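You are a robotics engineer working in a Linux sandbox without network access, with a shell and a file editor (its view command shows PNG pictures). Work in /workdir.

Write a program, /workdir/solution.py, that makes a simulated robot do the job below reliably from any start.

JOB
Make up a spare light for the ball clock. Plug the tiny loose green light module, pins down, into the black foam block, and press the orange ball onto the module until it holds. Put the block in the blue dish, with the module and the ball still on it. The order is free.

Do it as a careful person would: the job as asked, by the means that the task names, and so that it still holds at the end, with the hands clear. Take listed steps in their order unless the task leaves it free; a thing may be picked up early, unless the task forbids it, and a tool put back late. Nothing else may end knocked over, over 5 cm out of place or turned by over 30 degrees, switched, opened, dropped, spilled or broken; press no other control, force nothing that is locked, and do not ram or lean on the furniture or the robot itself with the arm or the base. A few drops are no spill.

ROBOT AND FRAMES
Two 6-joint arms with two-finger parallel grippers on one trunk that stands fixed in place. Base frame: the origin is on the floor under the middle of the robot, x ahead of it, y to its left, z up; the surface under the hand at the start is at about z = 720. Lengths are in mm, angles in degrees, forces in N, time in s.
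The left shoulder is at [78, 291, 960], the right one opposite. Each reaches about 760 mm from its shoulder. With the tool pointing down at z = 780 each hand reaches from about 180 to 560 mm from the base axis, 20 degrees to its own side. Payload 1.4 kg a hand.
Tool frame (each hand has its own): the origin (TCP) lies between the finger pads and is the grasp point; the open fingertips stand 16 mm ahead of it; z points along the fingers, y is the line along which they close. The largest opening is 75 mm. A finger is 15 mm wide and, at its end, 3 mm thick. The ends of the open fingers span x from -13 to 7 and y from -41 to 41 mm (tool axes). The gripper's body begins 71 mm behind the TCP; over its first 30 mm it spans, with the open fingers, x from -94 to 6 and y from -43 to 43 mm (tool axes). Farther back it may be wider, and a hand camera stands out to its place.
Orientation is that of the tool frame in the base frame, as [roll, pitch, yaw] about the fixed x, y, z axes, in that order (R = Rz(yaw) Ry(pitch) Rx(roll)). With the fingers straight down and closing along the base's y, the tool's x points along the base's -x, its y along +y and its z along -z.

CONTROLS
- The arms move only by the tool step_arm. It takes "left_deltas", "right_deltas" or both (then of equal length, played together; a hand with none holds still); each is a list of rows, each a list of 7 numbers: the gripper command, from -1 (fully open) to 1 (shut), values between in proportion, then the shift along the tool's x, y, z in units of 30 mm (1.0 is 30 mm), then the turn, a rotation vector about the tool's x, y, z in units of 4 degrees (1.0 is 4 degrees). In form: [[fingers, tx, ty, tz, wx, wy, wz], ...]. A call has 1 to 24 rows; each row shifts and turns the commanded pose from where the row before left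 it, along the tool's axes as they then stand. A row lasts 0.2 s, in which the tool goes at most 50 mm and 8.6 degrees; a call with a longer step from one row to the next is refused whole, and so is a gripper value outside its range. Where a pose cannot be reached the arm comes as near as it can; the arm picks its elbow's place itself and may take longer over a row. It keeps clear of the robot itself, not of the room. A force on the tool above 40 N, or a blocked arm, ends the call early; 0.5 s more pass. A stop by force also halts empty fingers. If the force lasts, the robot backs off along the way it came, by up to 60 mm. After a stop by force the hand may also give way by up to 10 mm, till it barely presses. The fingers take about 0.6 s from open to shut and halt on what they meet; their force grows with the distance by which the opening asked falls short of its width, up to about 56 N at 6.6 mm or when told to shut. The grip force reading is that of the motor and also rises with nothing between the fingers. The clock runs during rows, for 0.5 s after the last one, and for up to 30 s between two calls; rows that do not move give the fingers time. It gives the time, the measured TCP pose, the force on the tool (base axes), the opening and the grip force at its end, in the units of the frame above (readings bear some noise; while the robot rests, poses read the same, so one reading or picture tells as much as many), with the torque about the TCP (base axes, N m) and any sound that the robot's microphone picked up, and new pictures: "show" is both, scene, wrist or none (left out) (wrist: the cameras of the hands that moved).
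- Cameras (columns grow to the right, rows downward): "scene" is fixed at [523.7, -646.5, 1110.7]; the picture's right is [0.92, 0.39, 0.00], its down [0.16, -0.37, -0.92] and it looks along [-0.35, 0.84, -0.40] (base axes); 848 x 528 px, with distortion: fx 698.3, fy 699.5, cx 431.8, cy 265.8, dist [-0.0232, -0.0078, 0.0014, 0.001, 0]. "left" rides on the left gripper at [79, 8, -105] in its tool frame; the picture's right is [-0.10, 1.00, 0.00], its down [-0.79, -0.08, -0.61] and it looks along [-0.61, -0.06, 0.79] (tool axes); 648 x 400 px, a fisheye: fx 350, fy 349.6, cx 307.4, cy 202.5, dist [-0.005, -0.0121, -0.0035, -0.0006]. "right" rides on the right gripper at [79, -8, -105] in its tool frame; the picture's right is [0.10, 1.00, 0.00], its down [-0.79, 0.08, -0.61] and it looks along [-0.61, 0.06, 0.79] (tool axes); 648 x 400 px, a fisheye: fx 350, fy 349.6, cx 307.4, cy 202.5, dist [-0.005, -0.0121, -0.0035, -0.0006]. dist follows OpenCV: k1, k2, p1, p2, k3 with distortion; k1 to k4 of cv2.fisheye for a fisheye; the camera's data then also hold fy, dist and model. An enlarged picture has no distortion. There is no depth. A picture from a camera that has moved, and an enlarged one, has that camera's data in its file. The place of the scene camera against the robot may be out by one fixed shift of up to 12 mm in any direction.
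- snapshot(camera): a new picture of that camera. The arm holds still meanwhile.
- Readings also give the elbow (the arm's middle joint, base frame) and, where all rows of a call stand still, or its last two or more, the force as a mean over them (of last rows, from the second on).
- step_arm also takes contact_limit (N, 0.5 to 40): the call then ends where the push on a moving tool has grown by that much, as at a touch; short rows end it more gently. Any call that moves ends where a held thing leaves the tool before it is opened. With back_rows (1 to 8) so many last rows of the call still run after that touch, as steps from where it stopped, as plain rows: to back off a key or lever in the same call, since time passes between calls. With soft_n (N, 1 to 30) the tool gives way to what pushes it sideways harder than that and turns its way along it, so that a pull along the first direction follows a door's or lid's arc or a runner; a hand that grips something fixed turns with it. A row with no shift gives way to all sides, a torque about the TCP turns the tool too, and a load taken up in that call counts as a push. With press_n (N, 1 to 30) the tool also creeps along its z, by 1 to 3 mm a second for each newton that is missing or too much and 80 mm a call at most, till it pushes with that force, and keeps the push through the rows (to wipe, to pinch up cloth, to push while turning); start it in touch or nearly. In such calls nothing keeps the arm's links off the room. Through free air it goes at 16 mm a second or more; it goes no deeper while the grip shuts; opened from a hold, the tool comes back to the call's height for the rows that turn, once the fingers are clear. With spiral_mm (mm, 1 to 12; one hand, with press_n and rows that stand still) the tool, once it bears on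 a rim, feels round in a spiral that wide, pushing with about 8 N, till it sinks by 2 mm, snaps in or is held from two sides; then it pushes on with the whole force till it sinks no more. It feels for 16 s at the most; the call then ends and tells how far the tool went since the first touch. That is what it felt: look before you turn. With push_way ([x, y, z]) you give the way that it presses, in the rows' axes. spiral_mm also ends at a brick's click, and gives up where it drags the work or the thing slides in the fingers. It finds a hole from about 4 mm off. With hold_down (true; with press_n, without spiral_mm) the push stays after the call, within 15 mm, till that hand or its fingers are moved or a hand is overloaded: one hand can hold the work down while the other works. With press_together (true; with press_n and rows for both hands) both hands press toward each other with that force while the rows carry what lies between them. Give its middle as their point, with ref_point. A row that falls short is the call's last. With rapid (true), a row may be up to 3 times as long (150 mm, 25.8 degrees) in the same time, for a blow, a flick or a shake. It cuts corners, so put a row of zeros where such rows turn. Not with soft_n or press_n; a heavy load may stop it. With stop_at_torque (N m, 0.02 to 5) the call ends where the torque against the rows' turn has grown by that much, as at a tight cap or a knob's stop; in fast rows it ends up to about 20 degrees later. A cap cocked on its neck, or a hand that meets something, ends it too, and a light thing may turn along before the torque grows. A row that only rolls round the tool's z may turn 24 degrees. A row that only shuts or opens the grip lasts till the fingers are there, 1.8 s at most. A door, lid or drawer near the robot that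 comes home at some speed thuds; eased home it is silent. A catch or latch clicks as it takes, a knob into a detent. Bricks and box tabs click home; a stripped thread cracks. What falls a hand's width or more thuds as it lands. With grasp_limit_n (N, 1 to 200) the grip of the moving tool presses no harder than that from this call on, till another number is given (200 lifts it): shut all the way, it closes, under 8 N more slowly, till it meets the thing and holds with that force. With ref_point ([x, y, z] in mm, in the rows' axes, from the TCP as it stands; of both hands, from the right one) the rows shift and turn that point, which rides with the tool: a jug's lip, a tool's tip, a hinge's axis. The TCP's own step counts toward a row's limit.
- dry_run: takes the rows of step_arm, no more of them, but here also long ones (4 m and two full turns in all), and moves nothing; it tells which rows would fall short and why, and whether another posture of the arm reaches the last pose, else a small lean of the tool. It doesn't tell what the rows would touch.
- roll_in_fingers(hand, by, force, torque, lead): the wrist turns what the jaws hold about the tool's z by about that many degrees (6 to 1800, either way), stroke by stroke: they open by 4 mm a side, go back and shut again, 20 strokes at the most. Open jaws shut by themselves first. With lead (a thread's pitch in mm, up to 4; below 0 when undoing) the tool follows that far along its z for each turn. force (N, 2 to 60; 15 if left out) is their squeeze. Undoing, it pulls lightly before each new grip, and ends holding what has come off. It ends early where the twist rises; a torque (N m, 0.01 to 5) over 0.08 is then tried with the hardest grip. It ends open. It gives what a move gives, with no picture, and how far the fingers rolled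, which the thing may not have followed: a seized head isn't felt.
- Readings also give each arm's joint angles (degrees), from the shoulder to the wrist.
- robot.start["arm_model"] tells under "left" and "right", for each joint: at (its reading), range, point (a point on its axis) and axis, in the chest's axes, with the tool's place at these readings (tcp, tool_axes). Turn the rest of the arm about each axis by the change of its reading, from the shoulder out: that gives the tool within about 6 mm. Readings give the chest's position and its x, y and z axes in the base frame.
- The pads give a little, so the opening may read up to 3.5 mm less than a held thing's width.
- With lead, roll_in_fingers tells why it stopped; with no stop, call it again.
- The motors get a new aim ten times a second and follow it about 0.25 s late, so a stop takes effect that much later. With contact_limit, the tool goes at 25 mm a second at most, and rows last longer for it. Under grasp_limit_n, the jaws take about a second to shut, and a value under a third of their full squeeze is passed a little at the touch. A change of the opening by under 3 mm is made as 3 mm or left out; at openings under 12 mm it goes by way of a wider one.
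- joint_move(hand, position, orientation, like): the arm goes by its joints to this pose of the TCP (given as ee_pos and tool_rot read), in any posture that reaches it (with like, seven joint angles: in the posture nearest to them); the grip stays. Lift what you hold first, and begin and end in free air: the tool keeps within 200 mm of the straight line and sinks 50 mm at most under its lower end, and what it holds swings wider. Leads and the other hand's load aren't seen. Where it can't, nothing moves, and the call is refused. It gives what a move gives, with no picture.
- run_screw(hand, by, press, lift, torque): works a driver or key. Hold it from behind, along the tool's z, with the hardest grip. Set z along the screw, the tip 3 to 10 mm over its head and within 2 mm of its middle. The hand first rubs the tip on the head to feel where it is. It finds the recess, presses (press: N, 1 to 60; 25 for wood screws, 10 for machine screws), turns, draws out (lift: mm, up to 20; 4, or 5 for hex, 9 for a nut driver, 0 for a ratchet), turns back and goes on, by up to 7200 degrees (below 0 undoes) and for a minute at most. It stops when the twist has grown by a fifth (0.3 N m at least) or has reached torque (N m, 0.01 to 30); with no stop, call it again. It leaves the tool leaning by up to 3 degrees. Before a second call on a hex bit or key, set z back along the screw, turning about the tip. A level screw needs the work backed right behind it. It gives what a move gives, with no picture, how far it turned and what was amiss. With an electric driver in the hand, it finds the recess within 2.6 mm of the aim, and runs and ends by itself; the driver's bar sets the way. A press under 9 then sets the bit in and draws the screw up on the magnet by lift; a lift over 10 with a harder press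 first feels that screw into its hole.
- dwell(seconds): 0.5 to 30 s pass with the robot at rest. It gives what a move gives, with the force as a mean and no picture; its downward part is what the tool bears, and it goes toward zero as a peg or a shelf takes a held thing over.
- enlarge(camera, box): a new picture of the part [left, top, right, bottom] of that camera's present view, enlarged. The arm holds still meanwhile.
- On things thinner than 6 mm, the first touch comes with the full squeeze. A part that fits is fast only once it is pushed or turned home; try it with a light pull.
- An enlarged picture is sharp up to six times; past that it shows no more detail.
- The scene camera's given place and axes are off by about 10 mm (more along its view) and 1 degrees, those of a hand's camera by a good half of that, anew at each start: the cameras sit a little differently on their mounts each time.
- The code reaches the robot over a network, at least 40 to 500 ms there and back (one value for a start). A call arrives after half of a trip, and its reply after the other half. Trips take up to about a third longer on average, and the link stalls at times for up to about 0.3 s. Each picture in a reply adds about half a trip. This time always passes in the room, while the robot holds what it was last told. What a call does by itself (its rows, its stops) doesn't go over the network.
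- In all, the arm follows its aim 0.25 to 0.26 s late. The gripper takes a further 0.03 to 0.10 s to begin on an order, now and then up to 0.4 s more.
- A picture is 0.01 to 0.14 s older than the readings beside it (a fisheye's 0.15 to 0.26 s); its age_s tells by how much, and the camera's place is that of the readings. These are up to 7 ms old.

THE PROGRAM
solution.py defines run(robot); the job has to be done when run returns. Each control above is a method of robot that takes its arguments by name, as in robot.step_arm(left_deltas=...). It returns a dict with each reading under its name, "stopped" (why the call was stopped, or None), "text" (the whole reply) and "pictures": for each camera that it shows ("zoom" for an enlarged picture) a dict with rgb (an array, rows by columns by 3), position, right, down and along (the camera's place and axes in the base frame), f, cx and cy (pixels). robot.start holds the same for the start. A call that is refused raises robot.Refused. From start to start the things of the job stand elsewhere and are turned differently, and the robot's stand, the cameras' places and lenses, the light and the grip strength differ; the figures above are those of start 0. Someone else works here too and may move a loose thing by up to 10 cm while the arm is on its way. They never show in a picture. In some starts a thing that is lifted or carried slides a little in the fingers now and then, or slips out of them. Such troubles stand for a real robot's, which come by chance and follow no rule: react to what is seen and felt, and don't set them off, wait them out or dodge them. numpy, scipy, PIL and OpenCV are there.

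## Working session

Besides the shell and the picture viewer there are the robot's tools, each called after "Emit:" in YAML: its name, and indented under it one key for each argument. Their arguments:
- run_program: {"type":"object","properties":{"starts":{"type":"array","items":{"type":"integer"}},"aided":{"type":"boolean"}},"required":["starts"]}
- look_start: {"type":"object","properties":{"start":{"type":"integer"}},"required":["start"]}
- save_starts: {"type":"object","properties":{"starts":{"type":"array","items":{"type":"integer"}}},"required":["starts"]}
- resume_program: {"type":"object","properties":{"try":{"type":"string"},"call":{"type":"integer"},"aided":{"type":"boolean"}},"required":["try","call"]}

Start 0 reads:
time: 0.0
left_ee_pos: [290.8, 162.5, 991.9]
left_tool_rot: [-179.6, 0.1, 179.9]
left_wrist_force: [-0.1, 0.0, 0.3]
left_moment: [0.01, -0.01, -0.01]
left_width: 75.0
left_gripper_force: 0.1
left_joint angles: [26.4, 7.4, 0.0, 93.9, 78.4, 89.7, 26.3]
left_elbow: [109.1, 276.1, 1221.9]
right_ee_pos: [309.0, -128.7, 963.2]
right_tool_rot: [-179.9, 0.5, -179.9]
right_wrist_force: [-0.8, 0.1, -0.5]
right_moment: [0.02, -0.01, 0.01]
right_width: 75.0
right_gripper_force: 0.0
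right_joint angles: [30.5, 14.5, 0.0, 91.9, 73.2, 90.3, 30.4]
right_elbow: [134.1, -256.1, 1216.0]
chest position: [-0.1, -0.1, 960.0]
chest axes: [[1.0, 0.0, 0.0], [0.0, 1.0, 0.0], [0.0, 0.0, 1.0]]
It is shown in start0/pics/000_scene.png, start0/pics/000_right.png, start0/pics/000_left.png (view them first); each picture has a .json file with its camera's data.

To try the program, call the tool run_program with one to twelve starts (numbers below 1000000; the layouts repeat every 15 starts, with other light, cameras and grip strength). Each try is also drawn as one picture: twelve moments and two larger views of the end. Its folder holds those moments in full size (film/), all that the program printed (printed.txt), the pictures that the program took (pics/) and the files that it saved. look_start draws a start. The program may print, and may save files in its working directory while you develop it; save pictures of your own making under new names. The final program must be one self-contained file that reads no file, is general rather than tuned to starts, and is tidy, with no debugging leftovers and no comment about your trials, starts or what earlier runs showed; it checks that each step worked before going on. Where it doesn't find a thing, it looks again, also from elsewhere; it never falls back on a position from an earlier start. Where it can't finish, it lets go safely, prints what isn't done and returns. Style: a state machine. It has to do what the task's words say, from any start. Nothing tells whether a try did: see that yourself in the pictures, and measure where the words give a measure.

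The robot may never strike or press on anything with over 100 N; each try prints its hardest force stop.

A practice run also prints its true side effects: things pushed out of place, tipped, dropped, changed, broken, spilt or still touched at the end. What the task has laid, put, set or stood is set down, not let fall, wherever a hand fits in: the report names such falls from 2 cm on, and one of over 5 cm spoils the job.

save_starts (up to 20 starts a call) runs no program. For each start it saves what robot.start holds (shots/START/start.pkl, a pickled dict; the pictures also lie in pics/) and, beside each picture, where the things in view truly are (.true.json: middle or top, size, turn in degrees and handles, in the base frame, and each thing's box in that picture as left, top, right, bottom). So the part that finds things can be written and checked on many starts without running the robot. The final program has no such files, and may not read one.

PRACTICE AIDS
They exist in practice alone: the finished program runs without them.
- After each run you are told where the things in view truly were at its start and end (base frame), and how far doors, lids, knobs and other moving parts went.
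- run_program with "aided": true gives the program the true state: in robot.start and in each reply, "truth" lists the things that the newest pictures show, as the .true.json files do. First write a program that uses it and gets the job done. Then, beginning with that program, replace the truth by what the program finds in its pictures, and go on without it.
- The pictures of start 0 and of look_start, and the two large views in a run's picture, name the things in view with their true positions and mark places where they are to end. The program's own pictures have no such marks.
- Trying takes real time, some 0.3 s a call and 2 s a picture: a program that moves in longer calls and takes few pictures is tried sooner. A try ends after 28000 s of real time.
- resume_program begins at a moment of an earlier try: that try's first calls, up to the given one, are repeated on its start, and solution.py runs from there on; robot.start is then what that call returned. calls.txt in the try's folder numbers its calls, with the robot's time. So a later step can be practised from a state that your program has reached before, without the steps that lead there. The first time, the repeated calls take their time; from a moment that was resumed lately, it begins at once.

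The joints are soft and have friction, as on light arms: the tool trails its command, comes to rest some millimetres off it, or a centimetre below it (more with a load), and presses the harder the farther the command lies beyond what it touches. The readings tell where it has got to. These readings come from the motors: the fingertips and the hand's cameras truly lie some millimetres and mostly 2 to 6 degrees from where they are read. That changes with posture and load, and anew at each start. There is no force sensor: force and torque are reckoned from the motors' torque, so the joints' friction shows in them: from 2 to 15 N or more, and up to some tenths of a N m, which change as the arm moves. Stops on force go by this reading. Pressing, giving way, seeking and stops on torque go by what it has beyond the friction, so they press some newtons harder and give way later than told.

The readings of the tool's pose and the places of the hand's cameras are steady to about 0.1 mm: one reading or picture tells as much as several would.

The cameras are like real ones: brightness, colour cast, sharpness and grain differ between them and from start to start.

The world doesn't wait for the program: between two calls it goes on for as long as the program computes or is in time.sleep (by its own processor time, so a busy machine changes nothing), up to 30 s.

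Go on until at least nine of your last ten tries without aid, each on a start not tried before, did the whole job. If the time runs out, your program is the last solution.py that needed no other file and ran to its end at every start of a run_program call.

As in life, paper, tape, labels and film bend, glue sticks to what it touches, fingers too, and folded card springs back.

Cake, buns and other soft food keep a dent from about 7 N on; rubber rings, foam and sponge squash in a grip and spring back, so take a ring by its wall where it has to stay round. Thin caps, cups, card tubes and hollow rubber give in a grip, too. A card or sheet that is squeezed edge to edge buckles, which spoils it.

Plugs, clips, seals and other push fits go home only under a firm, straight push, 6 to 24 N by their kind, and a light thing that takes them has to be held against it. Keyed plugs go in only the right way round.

```bash
cd /workdir; ls -laR . | head -50; cat start0/pics/*.json; nproc; python3 -c "import cv2, scipy, numpy; print(cv2.__version__, scipy.__version__, numpy.__version__)"
```

```text
.:
total 16
drwxr-xr-x  4 agent agent 4096 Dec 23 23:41 .
drwxr-xr-x 22 root  root  4096 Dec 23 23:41 ..
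drwxr-xr-x  2 agent agent 4096 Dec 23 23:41 pics
drwxr-xr-x  3 agent agent 4096 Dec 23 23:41 start0

./pics:
total 8
drwxr-xr-x 2 agent agent 4096 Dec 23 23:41 .
drwxr-xr-x 4 agent agent 4096 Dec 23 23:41 ..

./start0:
total 12
drwxr-xr-x 3 agent agent 4096 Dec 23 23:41 .
drwxr-xr-x 4 agent agent 4096 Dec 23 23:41 ..
drwxr-xr-x 2 agent agent 4096 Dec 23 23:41 pics

./start0/pics:
total 1216
drwxr-xr-x 2 agent agent   4096 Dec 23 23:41 .
drwxr-xr-x 3 agent agent   4096 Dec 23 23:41 ..
-rw-r--r-- 1 agent agent    271 Jan  1  1970 000_left.json
-rw-r--r-- 1 agent agent 316637 Jan  1  1970 000_left.png
-rw-r--r-- 1 agent agent    274 Jan  1  1970 000_right.json
-rw-r--r-- 1 agent agent 365063 Jan  1  1970 000_right.png
-rw-r--r-- 1 agent agent    273 Jan  1  1970 000_scene.json
-rw-r--r-- 1 agent agent 535014 Jan  1  1970 000_scene.png
{"position": [212.1, 171.6, 1095.9], "right": [0.098, 0.9951, -0.0075], "down": [0.7867, -0.0729, 0.6131], "along": [0.6095, -0.066, -0.79], "f": 350.0, "cx": 307.4, "cy": 202.5, "fy": 349.6, "dist": [-0.005, -0.0121, -0.0035, -0.0006], "model": "fisheye", "age_s": 0.19}{"position": [228.8, -136.8, 1066.7], "right": [-0.0997, 0.995, -0.0024], "down": [0.7821, 0.0798, 0.618], "along": [0.6151, 0.0598, -0.7861], "f": 350.0, "cx": 307.4, "cy": 202.5, "fy": 349.6, "dist": [-0.005, -0.0121, -0.0035, -0.0006], "model": "fisheye", "age_s": 0.173}{"position": [523.7, -646.5, 1110.7], "right": [0.9222, 0.3867, 0.0], "down": [0.1559, -0.3718, -0.9151], "along": [-0.3538, 0.844, -0.4031], "f": 698.3, "cx": 431.8, "cy": 265.8, "fy": 699.5, "dist": [-0.0232, -0.0078, 0.0014, 0.001, 0], "model": "radial", "age_s": 0.036}2
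4.12.0 1.16.1 2.3.5
```

View /workdir/start0/pics/000_scene.png

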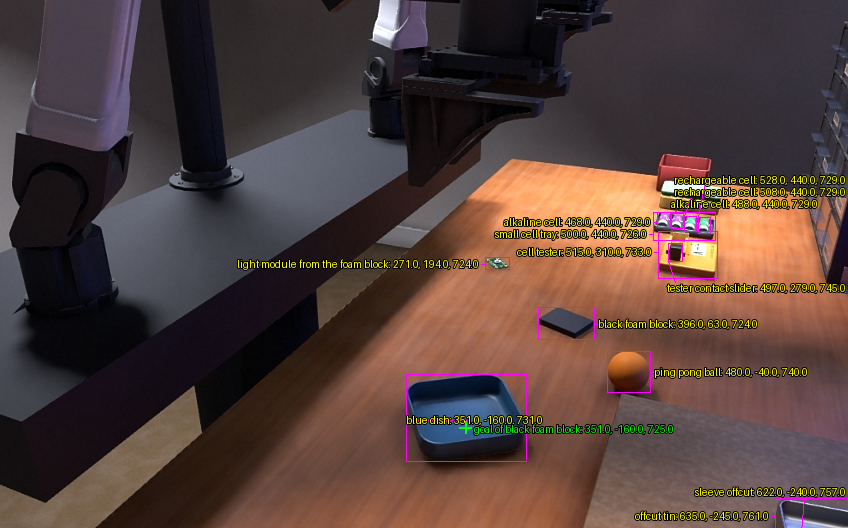

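View /workdir/start0/pics/000_right.png

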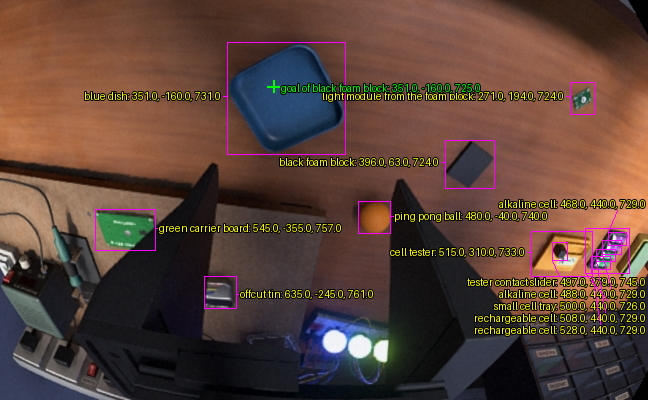

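View /workdir/start0/pics/000_left.png

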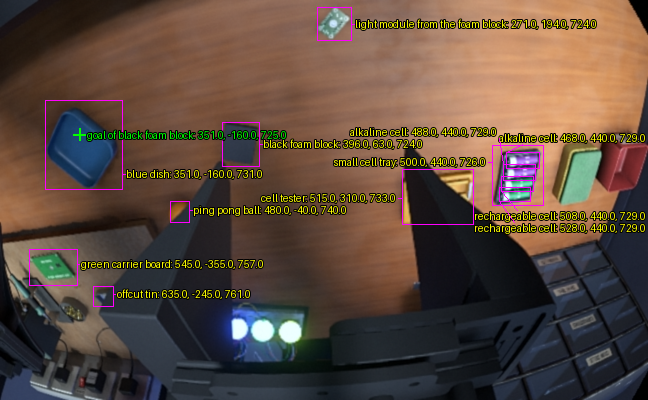

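Emit:
save_starts:
  starts: [0,1,2,3,4,5,6,7,8,9,10,11,12,13,14,15,16,17,18,19]

```text
shots/0: start.pkl, pics/000_scene.true.json, pics/000_right.true.json, pics/000_left.true.json
shots/1: start.pkl, pics/000_scene.true.json, pics/000_right.true.json, pics/000_left.true.json
shots/2: start.pkl, pics/000_scene.true.json, pics/000_right.true.json, pics/000_left.true.json
shots/3: start.pkl, pics/000_scene.true.json, pics/000_right.true.json, pics/000_left.true.json
shots/4: start.pkl, pics/000_scene.true.json, pics/000_right.true.json, pics/000_left.true.json
shots/5: start.pkl, pics/000_scene.true.json, pics/000_right.true.json, pics/000_left.true.json
shots/6: start.pkl, pics/000_scene.true.json, pics/000_right.true.json, pics/000_left.true.json
shots/7: start.pkl, pics/000_scene.true.json, pics/000_right.true.json, pics/000_left.true.json
shots/8: start.pkl, pics/000_scene.true.json, pics/000_right.true.json, pics/000_left.true.json
shots/9: start.pkl, pics/000_scene.true.json, pics/000_right.true.json, pics/000_left.true.json
shots/10: start.pkl, pics/000_scene.true.json, pics/000_right.true.json, pics/000_left.true.json
shots/11: start.pkl, pics/000_scene.true.json, pics/000_right.true.json, pics/000_left.true.json
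shots/12: start.pkl, pics/000_scene.true.json, pics/000_right.true.json, pics/000_left.true.json
shots/13: start.pkl, pics/000_scene.true.json, pics/000_right.true.json, pics/000_left.true.json
shots/14: start.pkl, pics/000_scene.true.json, pics/000_right.true.json, pics/000_left.true.json
shots/15: start.pkl, pics/000_scene.true.json, pics/000_right.true.json, pics/000_left.true.json
shots/16: start.pkl, pics/000_scene.true.json, pics/000_right.true.json, pics/000_left.true.json
shots/17: start.pkl, pics/000_scene.true.json, pics/000_right.true.json, pics/000_left.true.json
shots/18: start.pkl, pics/000_scene.true.json, pics/000_right.true.json, pics/000_left.true.json
shots/19: start.pkl, pics/000_scene.true.json, pics/000_right.true.json, pics/000_left.true.json
```

```bash
cd /workdir; ls shots/0 shots/0/pics; cat shots/0/pics/000_scene.true.json; echo; python3 -c "
import pickle
d=pickle.load(open('shots/0/start.pkl','rb'))
for k,v in d.items():
    if k=='pictures':
        for c,p in v.items(): print(c,{a:(b if a!='rgb' else b.shape) for a,b in p.items()})
    else: print(k,':',v)
"
```

```text
shots/0:
pics
start.pkl

shots/0/pics:
000_left.json
000_left.png
000_left.true.json
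000_right.json
000_right.png
000_right.true.json
000_scene.json
000_scene.png
000_scene.true.json
{"time_s": 0.0, "things": [{"name": "black foam block", "centre": [396.0, 63.0, 724.0], "size": [50.0, 40.0, 8.0], "yaw": -21.0, "tilt": 0, "foot_top_z": [720.0, 728.0], "box": [538, 307, 594, 339]}, {"name": "light module from the foam block", "centre": [271.0, 194.0, 724.0], "size": [31.0, 20.0, 8.0], "yaw": 134.0, "tilt": 0, "foot_top_z": [720.0, 728.0], "box": [485, 257, 509, 269]}, {"name": "blue dish", "centre": [351.0, -160.0, 731.0], "size": [95.0, 95.0, 22.0], "yaw": -145.0, "tilt": 0, "foot_top_z": [720.0, 742.0], "box": [406, 374, 526, 461]}, {"name": "ping pong ball", "centre": [480.0, -40.0, 740.0], "size": [40.0, 40.0, 40.0], "yaw": -90.0, "tilt": 0, "foot_top_z": [720.0, 760.0], "box": [607, 351, 650, 392]}, {"name": "tester contact slider", "centre": [497.0, 279.0, 745.0], "handles": [[497.0, 270.0, 748.0]], "moves": "slides", "axis": [0.0, 1.0, 0.0], "now": -0.0, "shut_open": [0.0, 12.0], "box": [668, 243, 682, 261]}, {"name": "cell tester", "centre": [515.0, 310.0, 733.0], "size": [100.0, 72.0, 27.0], "yaw": -90.0, "tilt": 0, "foot_top_z": [720.0, 747.0], "box": [658, 231, 717, 278]}, {"name": "green carrier board", "centre": [545.0, -355.0, 757.0], "size": [90.0, 60.0, 8.0], "yaw": -86.0, "tilt": 0, "foot_top_z": [753.0, 761.0]}, {"name": "sleeve offcut", "centre": [622.0, -240.0, 757.0], "size": [26.0, 5.0, 3.0], "yaw": -98.0, "tilt": 0, "foot_top_z": [755.0, 758.0], "box": [801, 532, 807, 539]}, {"name": "offcut tin", "centre": [635.0, -245.0, 761.0], "size": [75.0, 55.0, 16.0], "yaw": -84.0, "tilt": 0, "foot_top_z": [753.0, 769.0], "box": [775, 498, 869, 539]}, {"name": "alkaline cell", "centre": [468.0, 440.0, 729.0], "size": [50.0, 14.0, 14.0], "yaw":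 -90.0, "tilt": 15, "foot_top_z": [720.0, 738.0], "box": [657, 212, 670, 227]}, {"name": "alkaline cell", "centre": [488.0, 440.0, 729.0], "size": [50.0, 14.0, 14.0], "yaw": -90.0, "tilt": 15, "foot_top_z": [720.0, 738.0], "box": [671, 213, 683, 228]}, {"name": "small cell tray", "centre": [500.0, 440.0, 726.0], "size": [66.0, 88.0, 12.0], "yaw": -90.0, "tilt": 0, "foot_top_z": [720.0, 732.0], "box": [653, 212, 715, 240]}, {"name": "rechargeable cell", "centre": [508.0, 440.0, 729.0], "size": [50.0, 14.0, 14.0], "yaw": -90.0, "tilt": 15, "foot_top_z": [720.0, 738.0], "box": [684, 216, 696, 231]}, {"name": "rechargeable cell", "centre": [528.0, 440.0, 729.0], "size": [50.0, 14.0, 14.0], "yaw": -90.0, "tilt": 15, "foot_top_z": [720.0, 738.0], "box": [698, 217, 710, 233]}]}
stopped : None
text : time: 0.0
left_ee_pos: [290.8, 162.5, 991.9]
left_tool_rot: [-179.6, 0.1, 179.9]
left_wrist_force: [-0.1, 0.0, 0.3]
left_moment: [0.01, -0.01, -0.01]
left_width: 75.0
left_gripper_force: 0.1
left_joint angles: [26.4, 7.4, 0.0, 93.9, 78.4, 89.7, 26.3]
left_elbow: [109.1, 276.1, 1221.9]
right_ee_pos: [309.0, -128.7, 963.2]
right_tool_rot: [-179.9, 0.5, -179.9]
right_wrist_force: [-0.8, 0.1, -0.5]
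right_moment: [0.02, -0.01, 0.01]
right_width: 75.0
right_gripper_force: 0.0
right_joint angles: [30.5, 14.5, 0.0, 91.9, 73.2, 90.3, 30.4]
right_elbow: [134.1, -256.1, 1216.0]
chest position: [-0.1, -0.1, 960.0]
chest axes: [[1.0, 0.0, 0.0], [0.0, 1.0, 0.0], [0.0, 0.0, 1.0]]
time : 0.0
left_ee_pos : [290.8, 162.5, 991.9]
left_tool_rot : [-179.6, 0.1, 179.9]
left_wrist_force : [-0.1, 0.0, 0.3]
left_moment : [0.01, -0.01, -0.01]
left_width : 75.0
left_gripper_force : 0.1
left_joint angles : [26.4, 7.4, 0.0, 93.9, 78.4, 89.7, 26.3]
left_elbow : [109.1, 276.1, 1221.9]
right_ee_pos : [309.0, -128.7, 963.2]
right_tool_rot : [-179.9, 0.5, -179.9]
right_wrist_force : [-0.8, 0.1, -0.5]
right_moment : [0.02, -0.01, 0.01]
right_width : 75.0
right_gripper_force : 0.0
right_joint angles : [30.5, 14.5, 0.0, 91.9, 73.2, 90.3, 30.4]
right_elbow : [134.1, -256.1, 1216.0]
chest position : [-0.1, -0.1, 960.0]
chest axes : [[1.0, 0.0, 0.0], [0.0, 1.0, 0.0], [0.0, 0.0, 1.0]]
scene {'position': array([ 523.7, -646.5, 1110.7]), 'right': array([0.9222, 0.3867, 0.    ]), 'down': array([ 0.1559, -0.3718, -0.9151]), 'along': array([-0.3538,  0.844 , -0.4031]), 'f': 698.3, 'cx': 431.8, 'cy': 265.8, 'fy': 699.5, 'dist': array([-0.0232, -0.0078,  0.0014,  0.001 ,  0.    ]), 'model': 'radial', 'age_s': 0.036, 'rgb': (528, 848, 3)}
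right {'position': array([ 228.8, -136.8, 1066.7]), 'right': array([-0.0997,  0.995 , -0.0024]), 'down': array([0.7821, 0.0798, 0.618 ]), 'along': array([ 0.6151,  0.0598, -0.7861]), 'f': 350.0, 'cx': 307.4, 'cy': 202.5, 'fy': 349.6, 'dist': array([-0.005 , -0.0121, -0.0035, -0.0006]), 'model': 'fisheye', 'age_s': 0.173, 'rgb': (400, 648, 3)}
left {'position': array([ 212.1,  171.6, 1095.9]), 'right': array([ 0.098 ,  0.9951, -0.0075]), 'down': array([ 0.7867, -0.0729,  0.6131]), 'along': array([ 0.6095, -0.066 , -0.79  ]), 'f': 350.0, 'cx': 307.4, 'cy': 202.5, 'fy': 349.6, 'dist': array([-0.005 , -0.0121, -0.0035, -0.0006]), 'model': 'fisheye', 'age_s': 0.19, 'rgb': (400, 648, 3)}
arm_model : {'left': {'at': [26.42, 7.44, 0.0, 93.94, 78.36, 89.68, 26.32], 'range': [[-148.0, 173.0], [-88.0, 118.0], [0.0, 0.0], [2.0, 175.0], [-88.0, 88.0], [2.0, 178.0], [-118.0, 118.0]], 'point': [[60.0, 300.0, -40.9], [77.9, 291.1, 0.0], [77.9, 291.1, 0.0], [108.5, 275.9, 261.8], [334.2, 163.7, 272.2], [369.9, 146.0, 198.4], [334.6, 163.4, 162.9]], 'axis': [[0.0, 0.0, -1.0], [0.4449, 0.8956, 0.0], [0.0, 0.0, 0.0], [0.4449, 0.8956, 0.0], [0.4449, 0.8956, 0.0], [0.8956, -0.4449, 0.0044], [-0.0015, 0.007, 1.0]], 'slides': [False, False, False, False, False, False, False], 'tcp': [290.8, 162.5, 31.9], 'tool_axes': [[-1.0, 0.0018, -0.0015], [0.0018, 1.0, -0.007], [0.0015, -0.007, -1.0]]}, 'right': {'at': [30.47, 14.47, 0.0, 91.94, 73.21, 90.32, 30.4], 'range': [[-148.0, 173.0], [-88.0, 118.0], [0.0, 0.0], [2.0, 175.0], [-88.0, 88.0], [2.0, 178.0], [-118.0, 118.0]], 'point': [[60.0, -300.0, -40.9], [77.2, -289.8, 0.0], [77.2, -289.8, 0.0], [134.1, -256.4, 255.6], [351.2, -128.6, 244.0], [385.7, -108.4, 170.3], [352.0, -128.4, 134.7]], 'axis': [[0.0, 0.0, 1.0], [-0.5071, 0.8619, 0.0], [0.0, 0.0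, 0.0], [-0.5071, 0.8619, 0.0], [-0.5071, 0.8619, 0.0], [-0.8619, -0.5071, -0.0068], [0.0087, -0.0014, -1.0]], 'slides': [False, False, False, False, False, False, False], 'tcp': [309.1, -128.7, 3.3], 'tool_axes': [[-1.0, -0.0012, -0.0087], [-0.0012, 1.0, -0.0014], [0.0087, -0.0014, -1.0]]}}
```

```bash
cd /workdir; python3 -c "
import json,pickle
for s in range(20):
    T={}
    for c in ['scene','left','right']:
        t=json.load(open(f'shots/{s}/pics/000_{c}.true.json'))
        t = t if isinstance(t,list) else t.get('things',t)
        for o in t:
            T.setdefault(o['name'],o)
    d=pickle.load(open(f'shots/{s}/start.pkl','rb'))
    print('---',s, d['left_ee_pos'], d['right_ee_pos'], d['pictures']['scene']['position'])
    for n,o in T.items():
        if any(k in n for k in ['module','foam','ball','dish']):
            print('  ',{k:v for k,v in o.items() if k!='box'})
    print('   others:',[n for n in T if not any(k in n for k in ['module','foam','ball','dish'])])
"
```

```text
--- 0 [290.8, 162.5, 991.9] [309.0, -128.7, 963.2] [ 523.7 -646.5 1110.7]
   {'name': 'black foam block', 'centre': [396.0, 63.0, 724.0], 'size': [50.0, 40.0, 8.0], 'yaw': -21.0, 'tilt': 0, 'foot_top_z': [720.0, 728.0]}
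   {'name': 'light module from the foam block', 'centre': [271.0, 194.0, 724.0], 'size': [31.0, 20.0, 8.0], 'yaw': 134.0, 'tilt': 0, 'foot_top_z': [720.0, 728.0]}
   {'name': 'blue dish', 'centre': [351.0, -160.0, 731.0], 'size': [95.0, 95.0, 22.0], 'yaw': -145.0, 'tilt': 0, 'foot_top_z': [720.0, 742.0]}
   {'name': 'ping pong ball', 'centre': [480.0, -40.0, 740.0], 'size': [40.0, 40.0, 40.0], 'yaw': -90.0, 'tilt': 0, 'foot_top_z': [720.0, 760.0]}
   others: ['tester contact slider', 'cell tester', 'green carrier board', 'sleeve offcut', 'offcut tin', 'alkaline cell', 'small cell tray', 'rechargeable cell']
--- 1 [306.0, 132.2, 961.7] [293.8, -159.9, 992.4] [ 977.2  132.8 1102.4]
   {'name': 'black foam block', 'centre': [475.0, 58.0, 724.0], 'size': [50.0, 40.0, 8.0], 'yaw': -63.0, 'tilt': 0, 'foot_top_z': [720.0, 728.0]}
   {'name': 'light module from the foam block', 'centre': [339.0, 164.0, 724.0], 'size': [31.0, 20.0, 8.0], 'yaw': 78.0, 'tilt': 0, 'foot_top_z': [720.0, 728.0]}
   {'name': 'blue dish', 'centre': [329.0, -182.0, 731.0], 'size': [95.0, 95.0, 22.0], 'yaw': -127.0, 'tilt': 0, 'foot_top_z': [720.0, 742.0]}
   {'name': 'ping pong ball', 'centre': [530.0, -40.0, 740.0], 'size': [40.0, 40.0, 40.0], 'yaw': -90.0, 'tilt': 0, 'foot_top_z': [720.0, 760.0]}
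   others: ['tester contact slider', 'cell tester', 'green carrier board', 'alkaline cell']
--- 2 [307.7, 133.1, 961.3] [306.9, -129.1, 984.7] [ 912.5  158.9 1136.3]
   {'name': 'black foam block', 'centre': [430.0, 14.0, 724.0], 'size': [50.0, 40.0, 8.0], 'yaw': 63.0, 'tilt': 0, 'foot_top_z': [720.0, 728.0]}
   {'name': 'light module from the foam block', 'centre': [372.0, 194.0, 724.0], 'size': [31.0, 20.0, 8.0], 'yaw': 170.0, 'tilt': 0, 'foot_top_z': [720.0, 728.0]}
   {'name': 'blue dish', 'centre': [243.0, -95.0, 731.0], 'size': [95.0, 95.0, 22.0], 'yaw': 16.0, 'tilt': 0, 'foot_top_z': [720.0, 742.0]}
   {'name': 'ping pong ball', 'centre': [480.0, -90.0, 740.0], 'size': [40.0, 40.0, 40.0], 'yaw': -90.0, 'tilt': 0, 'foot_top_z': [720.0, 760.0]}
   others: ['tester contact slider', 'cell tester', 'alkaline cell', 'small cell tray', 'rechargeable cell', 'green carrier board', 'offcut tin']
--- 3 [328.6, 54.4, 900.3] [307.8, -245.6, 991.8] [ 936.   138.1 1072.5]
   {'name': 'black foam block', 'centre': [461.0, -111.0, 724.0], 'size': [50.0, 40.0, 8.0], 'yaw': -136.0, 'tilt': 0, 'foot_top_z': [720.0, 728.0]}
   {'name': 'light module from the foam block', 'centre': [327.0, 45.0, 724.0], 'size': [31.0, 20.0, 8.0], 'yaw': 171.0, 'tilt': 0, 'foot_top_z': [720.0, 728.0]}
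   {'name': 'blue dish', 'centre': [245.0, -114.0, 731.0], 'size': [95.0, 95.0, 22.0], 'yaw': -172.0, 'tilt': 0, 'foot_top_z': [720.0, 742.0]}
   {'name': 'ping pong ball', 'centre': [530.0, -90.0, 740.0], 'size': [40.0, 40.0, 40.0], 'yaw': -90.0, 'tilt': 0, 'foot_top_z': [720.0, 760.0]}
   others: ['tester contact slider', 'cell tester', 'green carrier board', 'alkaline cell', 'small cell tray', 'rechargeable cell', 'offcut tin']
--- 4 [347.6, 186.2, 967.7] [258.7, -88.8, 1000.0] [1320.5  343.6 1059.4]
   {'name': 'black foam block', 'centre': [473.0, 59.0, 724.0], 'size': [50.0, 40.0, 8.0], 'yaw': 124.0, 'tilt': 0, 'foot_top_z': [720.0, 728.0]}
   {'name': 'light module from the foam block', 'centre': [363.0, 260.0, 724.0], 'size': [31.0, 20.0, 8.0], 'yaw': 121.0, 'tilt': 0, 'foot_top_z': [720.0, 728.0]}
   {'name': 'blue dish', 'centre': [320.0, -106.0, 731.0], 'size': [95.0, 95.0, 22.0], 'yaw': -98.0, 'tilt': 0, 'foot_top_z': [720.0, 742.0]}
   {'name': 'ping pong ball', 'centre': [480.0, -40.0, 740.0], 'size': [40.0, 40.0, 40.0], 'yaw': -90.0, 'tilt': 0, 'foot_top_z': [720.0, 760.0]}
   others: ['tester contact slider', 'cell tester', 'alkaline cell', 'rechargeable cell', 'small cell tray']
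--- 5 [331.3, 526.2, 894.6] [253.2, -104.2, 1007.9] [ 777.7 -537.2 1135.3]
   {'name': 'black foam block', 'centre': [508.0, 105.0, 724.0], 'size': [50.0, 40.0, 8.0], 'yaw': 102.0, 'tilt': 0, 'foot_top_z': [720.0, 728.0]}
   {'name': 'light module from the foam block', 'centre': [395.0, 76.0, 724.0], 'size': [31.0, 20.0, 8.0], 'yaw': -48.0, 'tilt': 0, 'foot_top_z': [720.0, 728.0]}
   {'name': 'blue dish', 'centre': [457.0, -146.0, 731.0], 'size': [95.0, 95.0, 22.0], 'yaw': 121.0, 'tilt': 0, 'foot_top_z': [720.0, 742.0]}
   {'name': 'ping pong ball', 'centre': [580.0, -40.0, 740.0], 'size': [40.0, 40.0, 40.0], 'yaw': -90.0, 'tilt': 0, 'foot_top_z': [720.0, 760.0]}
   others: ['alkaline cell', 'sponge', 'red flat cell tub', 'small cell tray', 'rechargeable cell', 'cell tester', 'tester contact slider']
--- 6 [310.4, 114.9, 942.0] [355.6, -172.3, 898.9] [1029.9  157.4 1050.8]
   {'name': 'black foam block', 'centre': [473.0, 29.0, 724.0], 'size': [50.0, 40.0, 8.0], 'yaw': -87.0, 'tilt': 0, 'foot_top_z': [720.0, 728.0]}
   {'name': 'light module from the foam block', 'centre': [364.0, 250.0, 724.0], 'size': [31.0, 20.0, 8.0], 'yaw': -90.0, 'tilt': 0, 'foot_top_z': [720.0, 728.0]}
   {'name': 'blue dish', 'centre': [326.0, -244.0, 731.0], 'size': [95.0, 95.0, 22.0], 'yaw': -180.0, 'tilt': 0, 'foot_top_z': [720.0, 742.0]}
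   {'name': 'ping pong ball', 'centre': [530.0, -40.0, 740.0], 'size': [40.0, 40.0, 40.0], 'yaw': -90.0, 'tilt': 0, 'foot_top_z': [720.0, 760.0]}
   others: ['green carrier board', 'tester contact slider', 'sleeve offcut', 'offcut tin', 'cell tester', 'soldering iron', 'brass wool pot', 'alkaline cell']
--- 7 [302.5, 141.1, 1014.4] [319.9, -98.2, 960.3] [948.5 109.8 989.1]
   {'name': 'black foam block', 'centre': [410.0, -49.0, 724.0], 'size': [50.0, 40.0, 8.0], 'yaw': 163.0, 'tilt': 0, 'foot_top_z': [720.0, 728.0]}
   {'name': 'light module from the foam block', 'centre': [316.0, 189.0, 724.0], 'size': [31.0, 20.0, 8.0], 'yaw': -94.0, 'tilt': 0, 'foot_top_z': [720.0, 728.0]}
   {'name': 'blue dish', 'centre': [284.0, -76.0, 731.0], 'size': [95.0, 95.0, 22.0], 'yaw': -145.0, 'tilt': 0, 'foot_top_z': [720.0, 742.0]}
   {'name': 'ping pong ball', 'centre': [480.0, -40.0, 740.0], 'size': [40.0, 40.0, 40.0], 'yaw': -90.0, 'tilt': 0, 'foot_top_z': [720.0, 760.0]}
   others: ['tester contact slider', 'cell tester', 'green carrier board', 'offcut tin', 'alkaline cell']
--- 8 [305.2, 137.3, 983.4] [374.0, -124.7, 922.0] [ 967.7  280.5 1062.5]
   {'name': 'black foam block', 'centre': [455.0, 63.0, 724.0], 'size': [50.0, 40.0, 8.0], 'yaw': -36.0, 'tilt': 0, 'foot_top_z': [720.0, 728.0]}
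   {'name': 'light module from the foam block', 'centre': [388.0, 216.0, 724.0], 'size': [31.0, 20.0, 8.0], 'yaw': -98.0, 'tilt': 0, 'foot_top_z': [720.0, 728.0]}
   {'name': 'blue dish', 'centre': [429.0, -92.0, 731.0], 'size': [95.0, 95.0, 22.0], 'yaw': -97.0, 'tilt': 0, 'foot_top_z': [720.0, 742.0]}
   {'name': 'ping pong ball', 'centre': [530.0, 10.0, 740.0], 'size': [40.0, 40.0, 40.0], 'yaw': -90.0, 'tilt': 0, 'foot_top_z': [720.0, 760.0]}
   others: ['green carrier board', 'sleeve offcut', 'offcut tin', 'tester contact slider', 'soldering iron', 'brass wool pot', 'cell tester']
--- 9 [315.9, 109.9, 965.5] [342.8, -195.5, 969.2] [1014.   139.1 1161.4]
   {'name': 'black foam block', 'centre': [473.0, -2.0, 724.0], 'size': [50.0, 40.0, 8.0], 'yaw': 37.0, 'tilt': 0, 'foot_top_z': [720.0, 728.0]}
   {'name': 'light module from the foam block', 'centre': [336.0, 193.0, 724.0], 'size': [31.0, 20.0, 8.0], 'yaw': -36.0, 'tilt': 0, 'foot_top_z': [720.0, 728.0]}
   {'name': 'blue dish', 'centre': [372.0, -262.0, 731.0], 'size': [95.0, 95.0, 22.0], 'yaw': 118.0, 'tilt': 0, 'foot_top_z': [720.0, 742.0]}
   {'name': 'ping pong ball', 'centre': [530.0, -90.0, 740.0], 'size': [40.0, 40.0, 40.0], 'yaw': -90.0, 'tilt': 0, 'foot_top_z': [720.0, 760.0]}
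   others: ['tester contact slider', 'cell tester', 'green carrier board', 'sleeve offcut', 'offcut tin', 'alkaline cell', 'bare copper lead', 'small cell tray', 'rechargeable cell']
--- 10 [331.6, 213.0, 970.3] [266.8, -48.2, 951.2] [ 982.5  256.1 1160. ]
   {'name': 'black foam block', 'centre': [523.0, 127.0, 724.0], 'size': [50.0, 40.0, 8.0], 'yaw': -55.0, 'tilt': 0, 'foot_top_z': [720.0, 728.0]}
   {'name': 'light module from the foam block', 'centre': [389.0, 146.0, 724.0], 'size': [31.0, 20.0, 8.0], 'yaw': -15.0, 'tilt': 0, 'foot_top_z': [720.0, 728.0]}
   {'name': 'blue dish', 'centre': [362.0, 25.0, 731.0], 'size': [95.0, 95.0, 22.0], 'yaw': 68.0, 'tilt': 0, 'foot_top_z': [720.0, 742.0]}
   {'name': 'ping pong ball', 'centre': [580.0, 10.0, 740.0], 'size': [40.0, 40.0, 40.0], 'yaw': -90.0, 'tilt': 0, 'foot_top_z': [720.0, 760.0]}
   others: ['tester contact slider', 'cell tester', 'alkaline cell']
--- 11 [297.7, 153.5, 971.3] [259.3, -84.4, 1002.7] [ 841.5  406.2 1163.7]
   {'name': 'black foam block', 'centre': [436.0, 113.0, 724.0], 'size': [50.0, 40.0, 8.0], 'yaw': 2.0, 'tilt': 0, 'foot_top_z': [720.0, 728.0]}
   {'name': 'light module from the foam block', 'centre': [337.0, 232.0, 724.0], 'size': [31.0, 20.0, 8.0], 'yaw': -139.0, 'tilt': 0, 'foot_top_z': [720.0, 728.0]}
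   {'name': 'blue dish', 'centre': [374.0, -150.0, 731.0], 'size': [95.0, 95.0, 22.0], 'yaw': 38.0, 'tilt': 0, 'foot_top_z': [720.0, 742.0]}
   {'name': 'ping pong ball', 'centre': [480.0, 10.0, 740.0], 'size': [40.0, 40.0, 40.0], 'yaw': -90.0, 'tilt': 0, 'foot_top_z': [720.0, 760.0]}
   others: ['tester contact slider', 'cell tester', 'green carrier board', 'alkaline cell', 'sleeve offcut']
--- 12 [291.6, 417.0, 957.1] [337.2, -283.7, 945.6] [1041.6  -66.1 1187.1]
   {'name': 'black foam block', 'centre': [483.0, -21.0, 724.0], 'size': [50.0, 40.0, 8.0], 'yaw': -161.0, 'tilt': 0, 'foot_top_z': [720.0, 728.0]}
   {'name': 'light module from the foam block', 'centre': [284.0, 19.0, 724.0], 'size': [31.0, 20.0, 8.0], 'yaw': -122.0, 'tilt': 0, 'foot_top_z': [720.0, 728.0]}
   {'name': 'blue dish', 'centre': [366.0, -249.0, 731.0], 'size': [95.0, 95.0, 22.0], 'yaw': 3.0, 'tilt': 0, 'foot_top_z': [720.0, 742.0]}
   {'name': 'ping pong ball', 'centre': [480.0, -90.0, 740.0], 'size': [40.0, 40.0, 40.0], 'yaw': -90.0, 'tilt': 0, 'foot_top_z': [720.0, 760.0]}
   others: ['alkaline cell', 'green carrier board', 'sponge', 'small cell tray', 'rechargeable cell', 'sleeve offcut', 'red flat cell tub', 'offcut tin', 'tester contact slider', 'cell tester']
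--- 13 [266.3, 49.5, 955.0] [286.8, -169.0, 998.9] [1023.4 -133.3 1017.4]
   {'name': 'black foam block', 'centre': [449.0, -76.0, 724.0], 'size': [50.0, 40.0, 8.0], 'yaw': 8.0, 'tilt': 0, 'foot_top_z': [720.0, 728.0]}
   {'name': 'light module from the foam block', 'centre': [291.0, 83.0, 724.0], 'size': [31.0, 20.0, 8.0], 'yaw': 115.0, 'tilt': 0, 'foot_top_z': [720.0, 728.0]}
   {'name': 'blue dish', 'centre': [378.0, -211.0, 731.0], 'size': [95.0, 95.0, 22.0], 'yaw': 33.0, 'tilt': 0, 'foot_top_z': [720.0, 742.0]}
   {'name': 'ping pong ball', 'centre': [530.0, -40.0, 740.0], 'size': [40.0, 40.0, 40.0], 'yaw': -90.0, 'tilt': 0, 'foot_top_z': [720.0, 760.0]}
   others: ['tester contact slider', 'green carrier board']
--- 14 [370.4, 202.2, 945.1] [378.3, -112.6, 899.3] [1016.6 -258.6  990.6]
   {'name': 'black foam block', 'centre': [494.0, 175.0, 724.0], 'size': [50.0, 40.0, 8.0], 'yaw': 75.0, 'tilt': 0, 'foot_top_z': [720.0, 728.0]}
   {'name': 'light module from the foam block', 'centre': [367.0, 92.0, 724.0], 'size': [31.0, 20.0, 8.0], 'yaw': -17.0, 'tilt': 0, 'foot_top_z': [720.0, 728.0]}
   {'name': 'blue dish', 'centre': [332.0, -145.0, 731.0], 'size': [95.0, 95.0, 22.0], 'yaw': -64.0, 'tilt': 0, 'foot_top_z': [720.0, 742.0]}
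   {'name': 'ping pong ball', 'centre': [580.0, 10.0, 740.0], 'size': [40.0, 40.0, 40.0], 'yaw': -90.0, 'tilt': 0, 'foot_top_z': [720.0, 760.0]}
   others: ['tester contact slider', 'green carrier board', 'cell tester', 'offcut tin', 'alkaline cell', 'small cell tray', 'rechargeable cell']
--- 15 [303.7, 136.2, 986.2] [312.4, -120.2, 990.9] [ 879.8  254.2 1149.8]
   {'name': 'black foam block', 'centre': [396.0, 63.0, 724.0], 'size': [50.0, 40.0, 8.0], 'yaw': -21.0, 'tilt': 0, 'foot_top_z': [720.0, 728.0]}
   {'name': 'light module from the foam block', 'centre': [271.0, 194.0, 724.0], 'size': [31.0, 20.0, 8.0], 'yaw': 134.0, 'tilt': 0, 'foot_top_z': [720.0, 728.0]}
   {'name': 'blue dish', 'centre': [351.0, -160.0, 731.0], 'size': [95.0, 95.0, 22.0], 'yaw': -145.0, 'tilt': 0, 'foot_top_z': [720.0, 742.0]}
   {'name': 'ping pong ball', 'centre': [480.0, -40.0, 740.0], 'size': [40.0, 40.0, 40.0], 'yaw': -90.0, 'tilt': 0, 'foot_top_z': [720.0, 760.0]}
   others: ['tester contact slider', 'cell tester', 'green carrier board', 'sleeve offcut', 'offcut tin', 'alkaline cell', 'small cell tray', 'rechargeable cell']
--- 16 [347.4, 187.0, 958.4] [365.9, -149.0, 898.9] [ 920.5 -383.3 1029.3]
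   {'name': 'black foam block', 'centre': [475.0, 58.0, 724.0], 'size': [50.0, 40.0, 8.0], 'yaw': -63.0, 'tilt': 0, 'foot_top_z': [720.0, 728.0]}
   {'name': 'light module from the foam block', 'centre': [339.0, 164.0, 724.0], 'size': [31.0, 20.0, 8.0], 'yaw': 78.0, 'tilt': 0, 'foot_top_z': [720.0, 728.0]}
   {'name': 'blue dish', 'centre': [329.0, -182.0, 731.0], 'size': [95.0, 95.0, 22.0], 'yaw': -127.0, 'tilt': 0, 'foot_top_z': [720.0, 742.0]}
   {'name': 'ping pong ball', 'centre': [530.0, -40.0, 740.0], 'size': [40.0, 40.0, 40.0], 'yaw': -90.0, 'tilt': 0, 'foot_top_z': [720.0, 760.0]}
   others: ['tester contact slider', 'green carrier board', 'cell tester', 'offcut tin', 'alkaline cell', 'small cell tray', 'rechargeable cell', 'brass wool pot', 'soldering iron']
--- 17 [310.3, 127.1, 977.3] [370.5, -134.5, 926.2] [ 928.9   75.2 1121.8]
   {'name': 'black foam block', 'centre': [430.0, 14.0, 724.0], 'size': [50.0, 40.0, 8.0], 'yaw': 63.0, 'tilt': 0, 'foot_top_z': [720.0, 728.0]}
   {'name': 'light module from the foam block', 'centre': [372.0, 194.0, 724.0], 'size': [31.0, 20.0, 8.0], 'yaw': 170.0, 'tilt': 0, 'foot_top_z': [720.0, 728.0]}
   {'name': 'blue dish', 'centre': [243.0, -95.0, 731.0], 'size': [95.0, 95.0, 22.0], 'yaw': 16.0, 'tilt': 0, 'foot_top_z': [720.0, 742.0]}
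   {'name': 'ping pong ball', 'centre': [480.0, -90.0, 740.0], 'size': [40.0, 40.0, 40.0], 'yaw': -90.0, 'tilt': 0, 'foot_top_z': [720.0, 760.0]}
   {'name': 'red timekeeper module', 'centre': [732.0, -122.0, 734.0], 'size': [21.0, 20.0, 5.0], 'yaw': -104.0, 'tilt': 0, 'foot_top_z': [732.0, 736.0]}
   others: ['tester contact slider', 'cell tester', 'green carrier board', 'yellow jumper wire', 'alkaline cell', 'small cell tray', 'rechargeable cell', 'red jumper wire']
--- 18 [259.8, 80.4, 1007.4] [340.5, -197.6, 924.2] [961.6 146.4 985.6]
   {'name': 'black foam block', 'centre': [461.0, -111.0, 724.0], 'size': [50.0, 40.0, 8.0], 'yaw': -136.0, 'tilt': 0, 'foot_top_z': [720.0, 728.0]}
   {'name': 'light module from the foam block', 'centre': [327.0, 45.0, 724.0], 'size': [31.0, 20.0, 8.0], 'yaw': 171.0, 'tilt': 0, 'foot_top_z': [720.0, 728.0]}
   {'name': 'blue dish', 'centre': [245.0, -114.0, 731.0], 'size': [95.0, 95.0, 22.0], 'yaw': -172.0, 'tilt': 0, 'foot_top_z': [720.0, 742.0]}
   {'name': 'ping pong ball', 'centre': [530.0, -90.0, 740.0], 'size': [40.0, 40.0, 40.0], 'yaw': -90.0, 'tilt': 0, 'foot_top_z': [720.0, 760.0]}
   others: ['green carrier board', 'offcut tin', 'tester contact slider']
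--- 19 [337.7, 203.7, 959.7] [321.5, -89.5, 922.5] [ 805.2 -439.2 1039.9]
   {'name': 'black foam block', 'centre': [473.0, 59.0, 724.0], 'size': [50.0, 40.0, 8.0], 'yaw': 124.0, 'tilt': 0, 'foot_top_z': [720.0, 728.0]}
   {'name': 'light module from the foam block', 'centre': [363.0, 260.0, 724.0], 'size': [31.0, 20.0, 8.0], 'yaw': 121.0, 'tilt': 0, 'foot_top_z': [720.0, 728.0]}
   {'name': 'blue dish', 'centre': [320.0, -106.0, 731.0], 'size': [95.0, 95.0, 22.0], 'yaw': -98.0, 'tilt': 0, 'foot_top_z': [720.0, 742.0]}
   {'name': 'ping pong ball', 'centre': [480.0, -40.0, 740.0], 'size': [40.0, 40.0, 40.0], 'yaw': -90.0, 'tilt': 0, 'foot_top_z': [720.0, 760.0]}
   others: ['tester contact slider', 'cell tester', 'alkaline cell', 'rechargeable cell', 'small cell tray', 'green carrier board', 'offcut tin', 'sponge']
```

```bash
cd /workdir; mkdir -p dev; python3 -c "
from PIL import Image
import pickle, numpy as np
for k,cam in enumerate(['scene','left','right']):
    ims=[Image.fromarray(pickle.load(open(f'shots/{s}/start.pkl','rb'))['pictures'][cam]['rgb']) for s in range(20)]
    w,h=ims[0].size; sc=480/w; w=480;h=int(h*sc)
    M=Image.new('RGB',(w*4,h*5))
    for i,im in enumerate(ims): M.paste(im.resize((w,h),Image.LANCZOS),((i%4)*w,(i//4)*h))
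    M.save(f'dev/m_{cam}.png')
"
```

```text
(no output)
```

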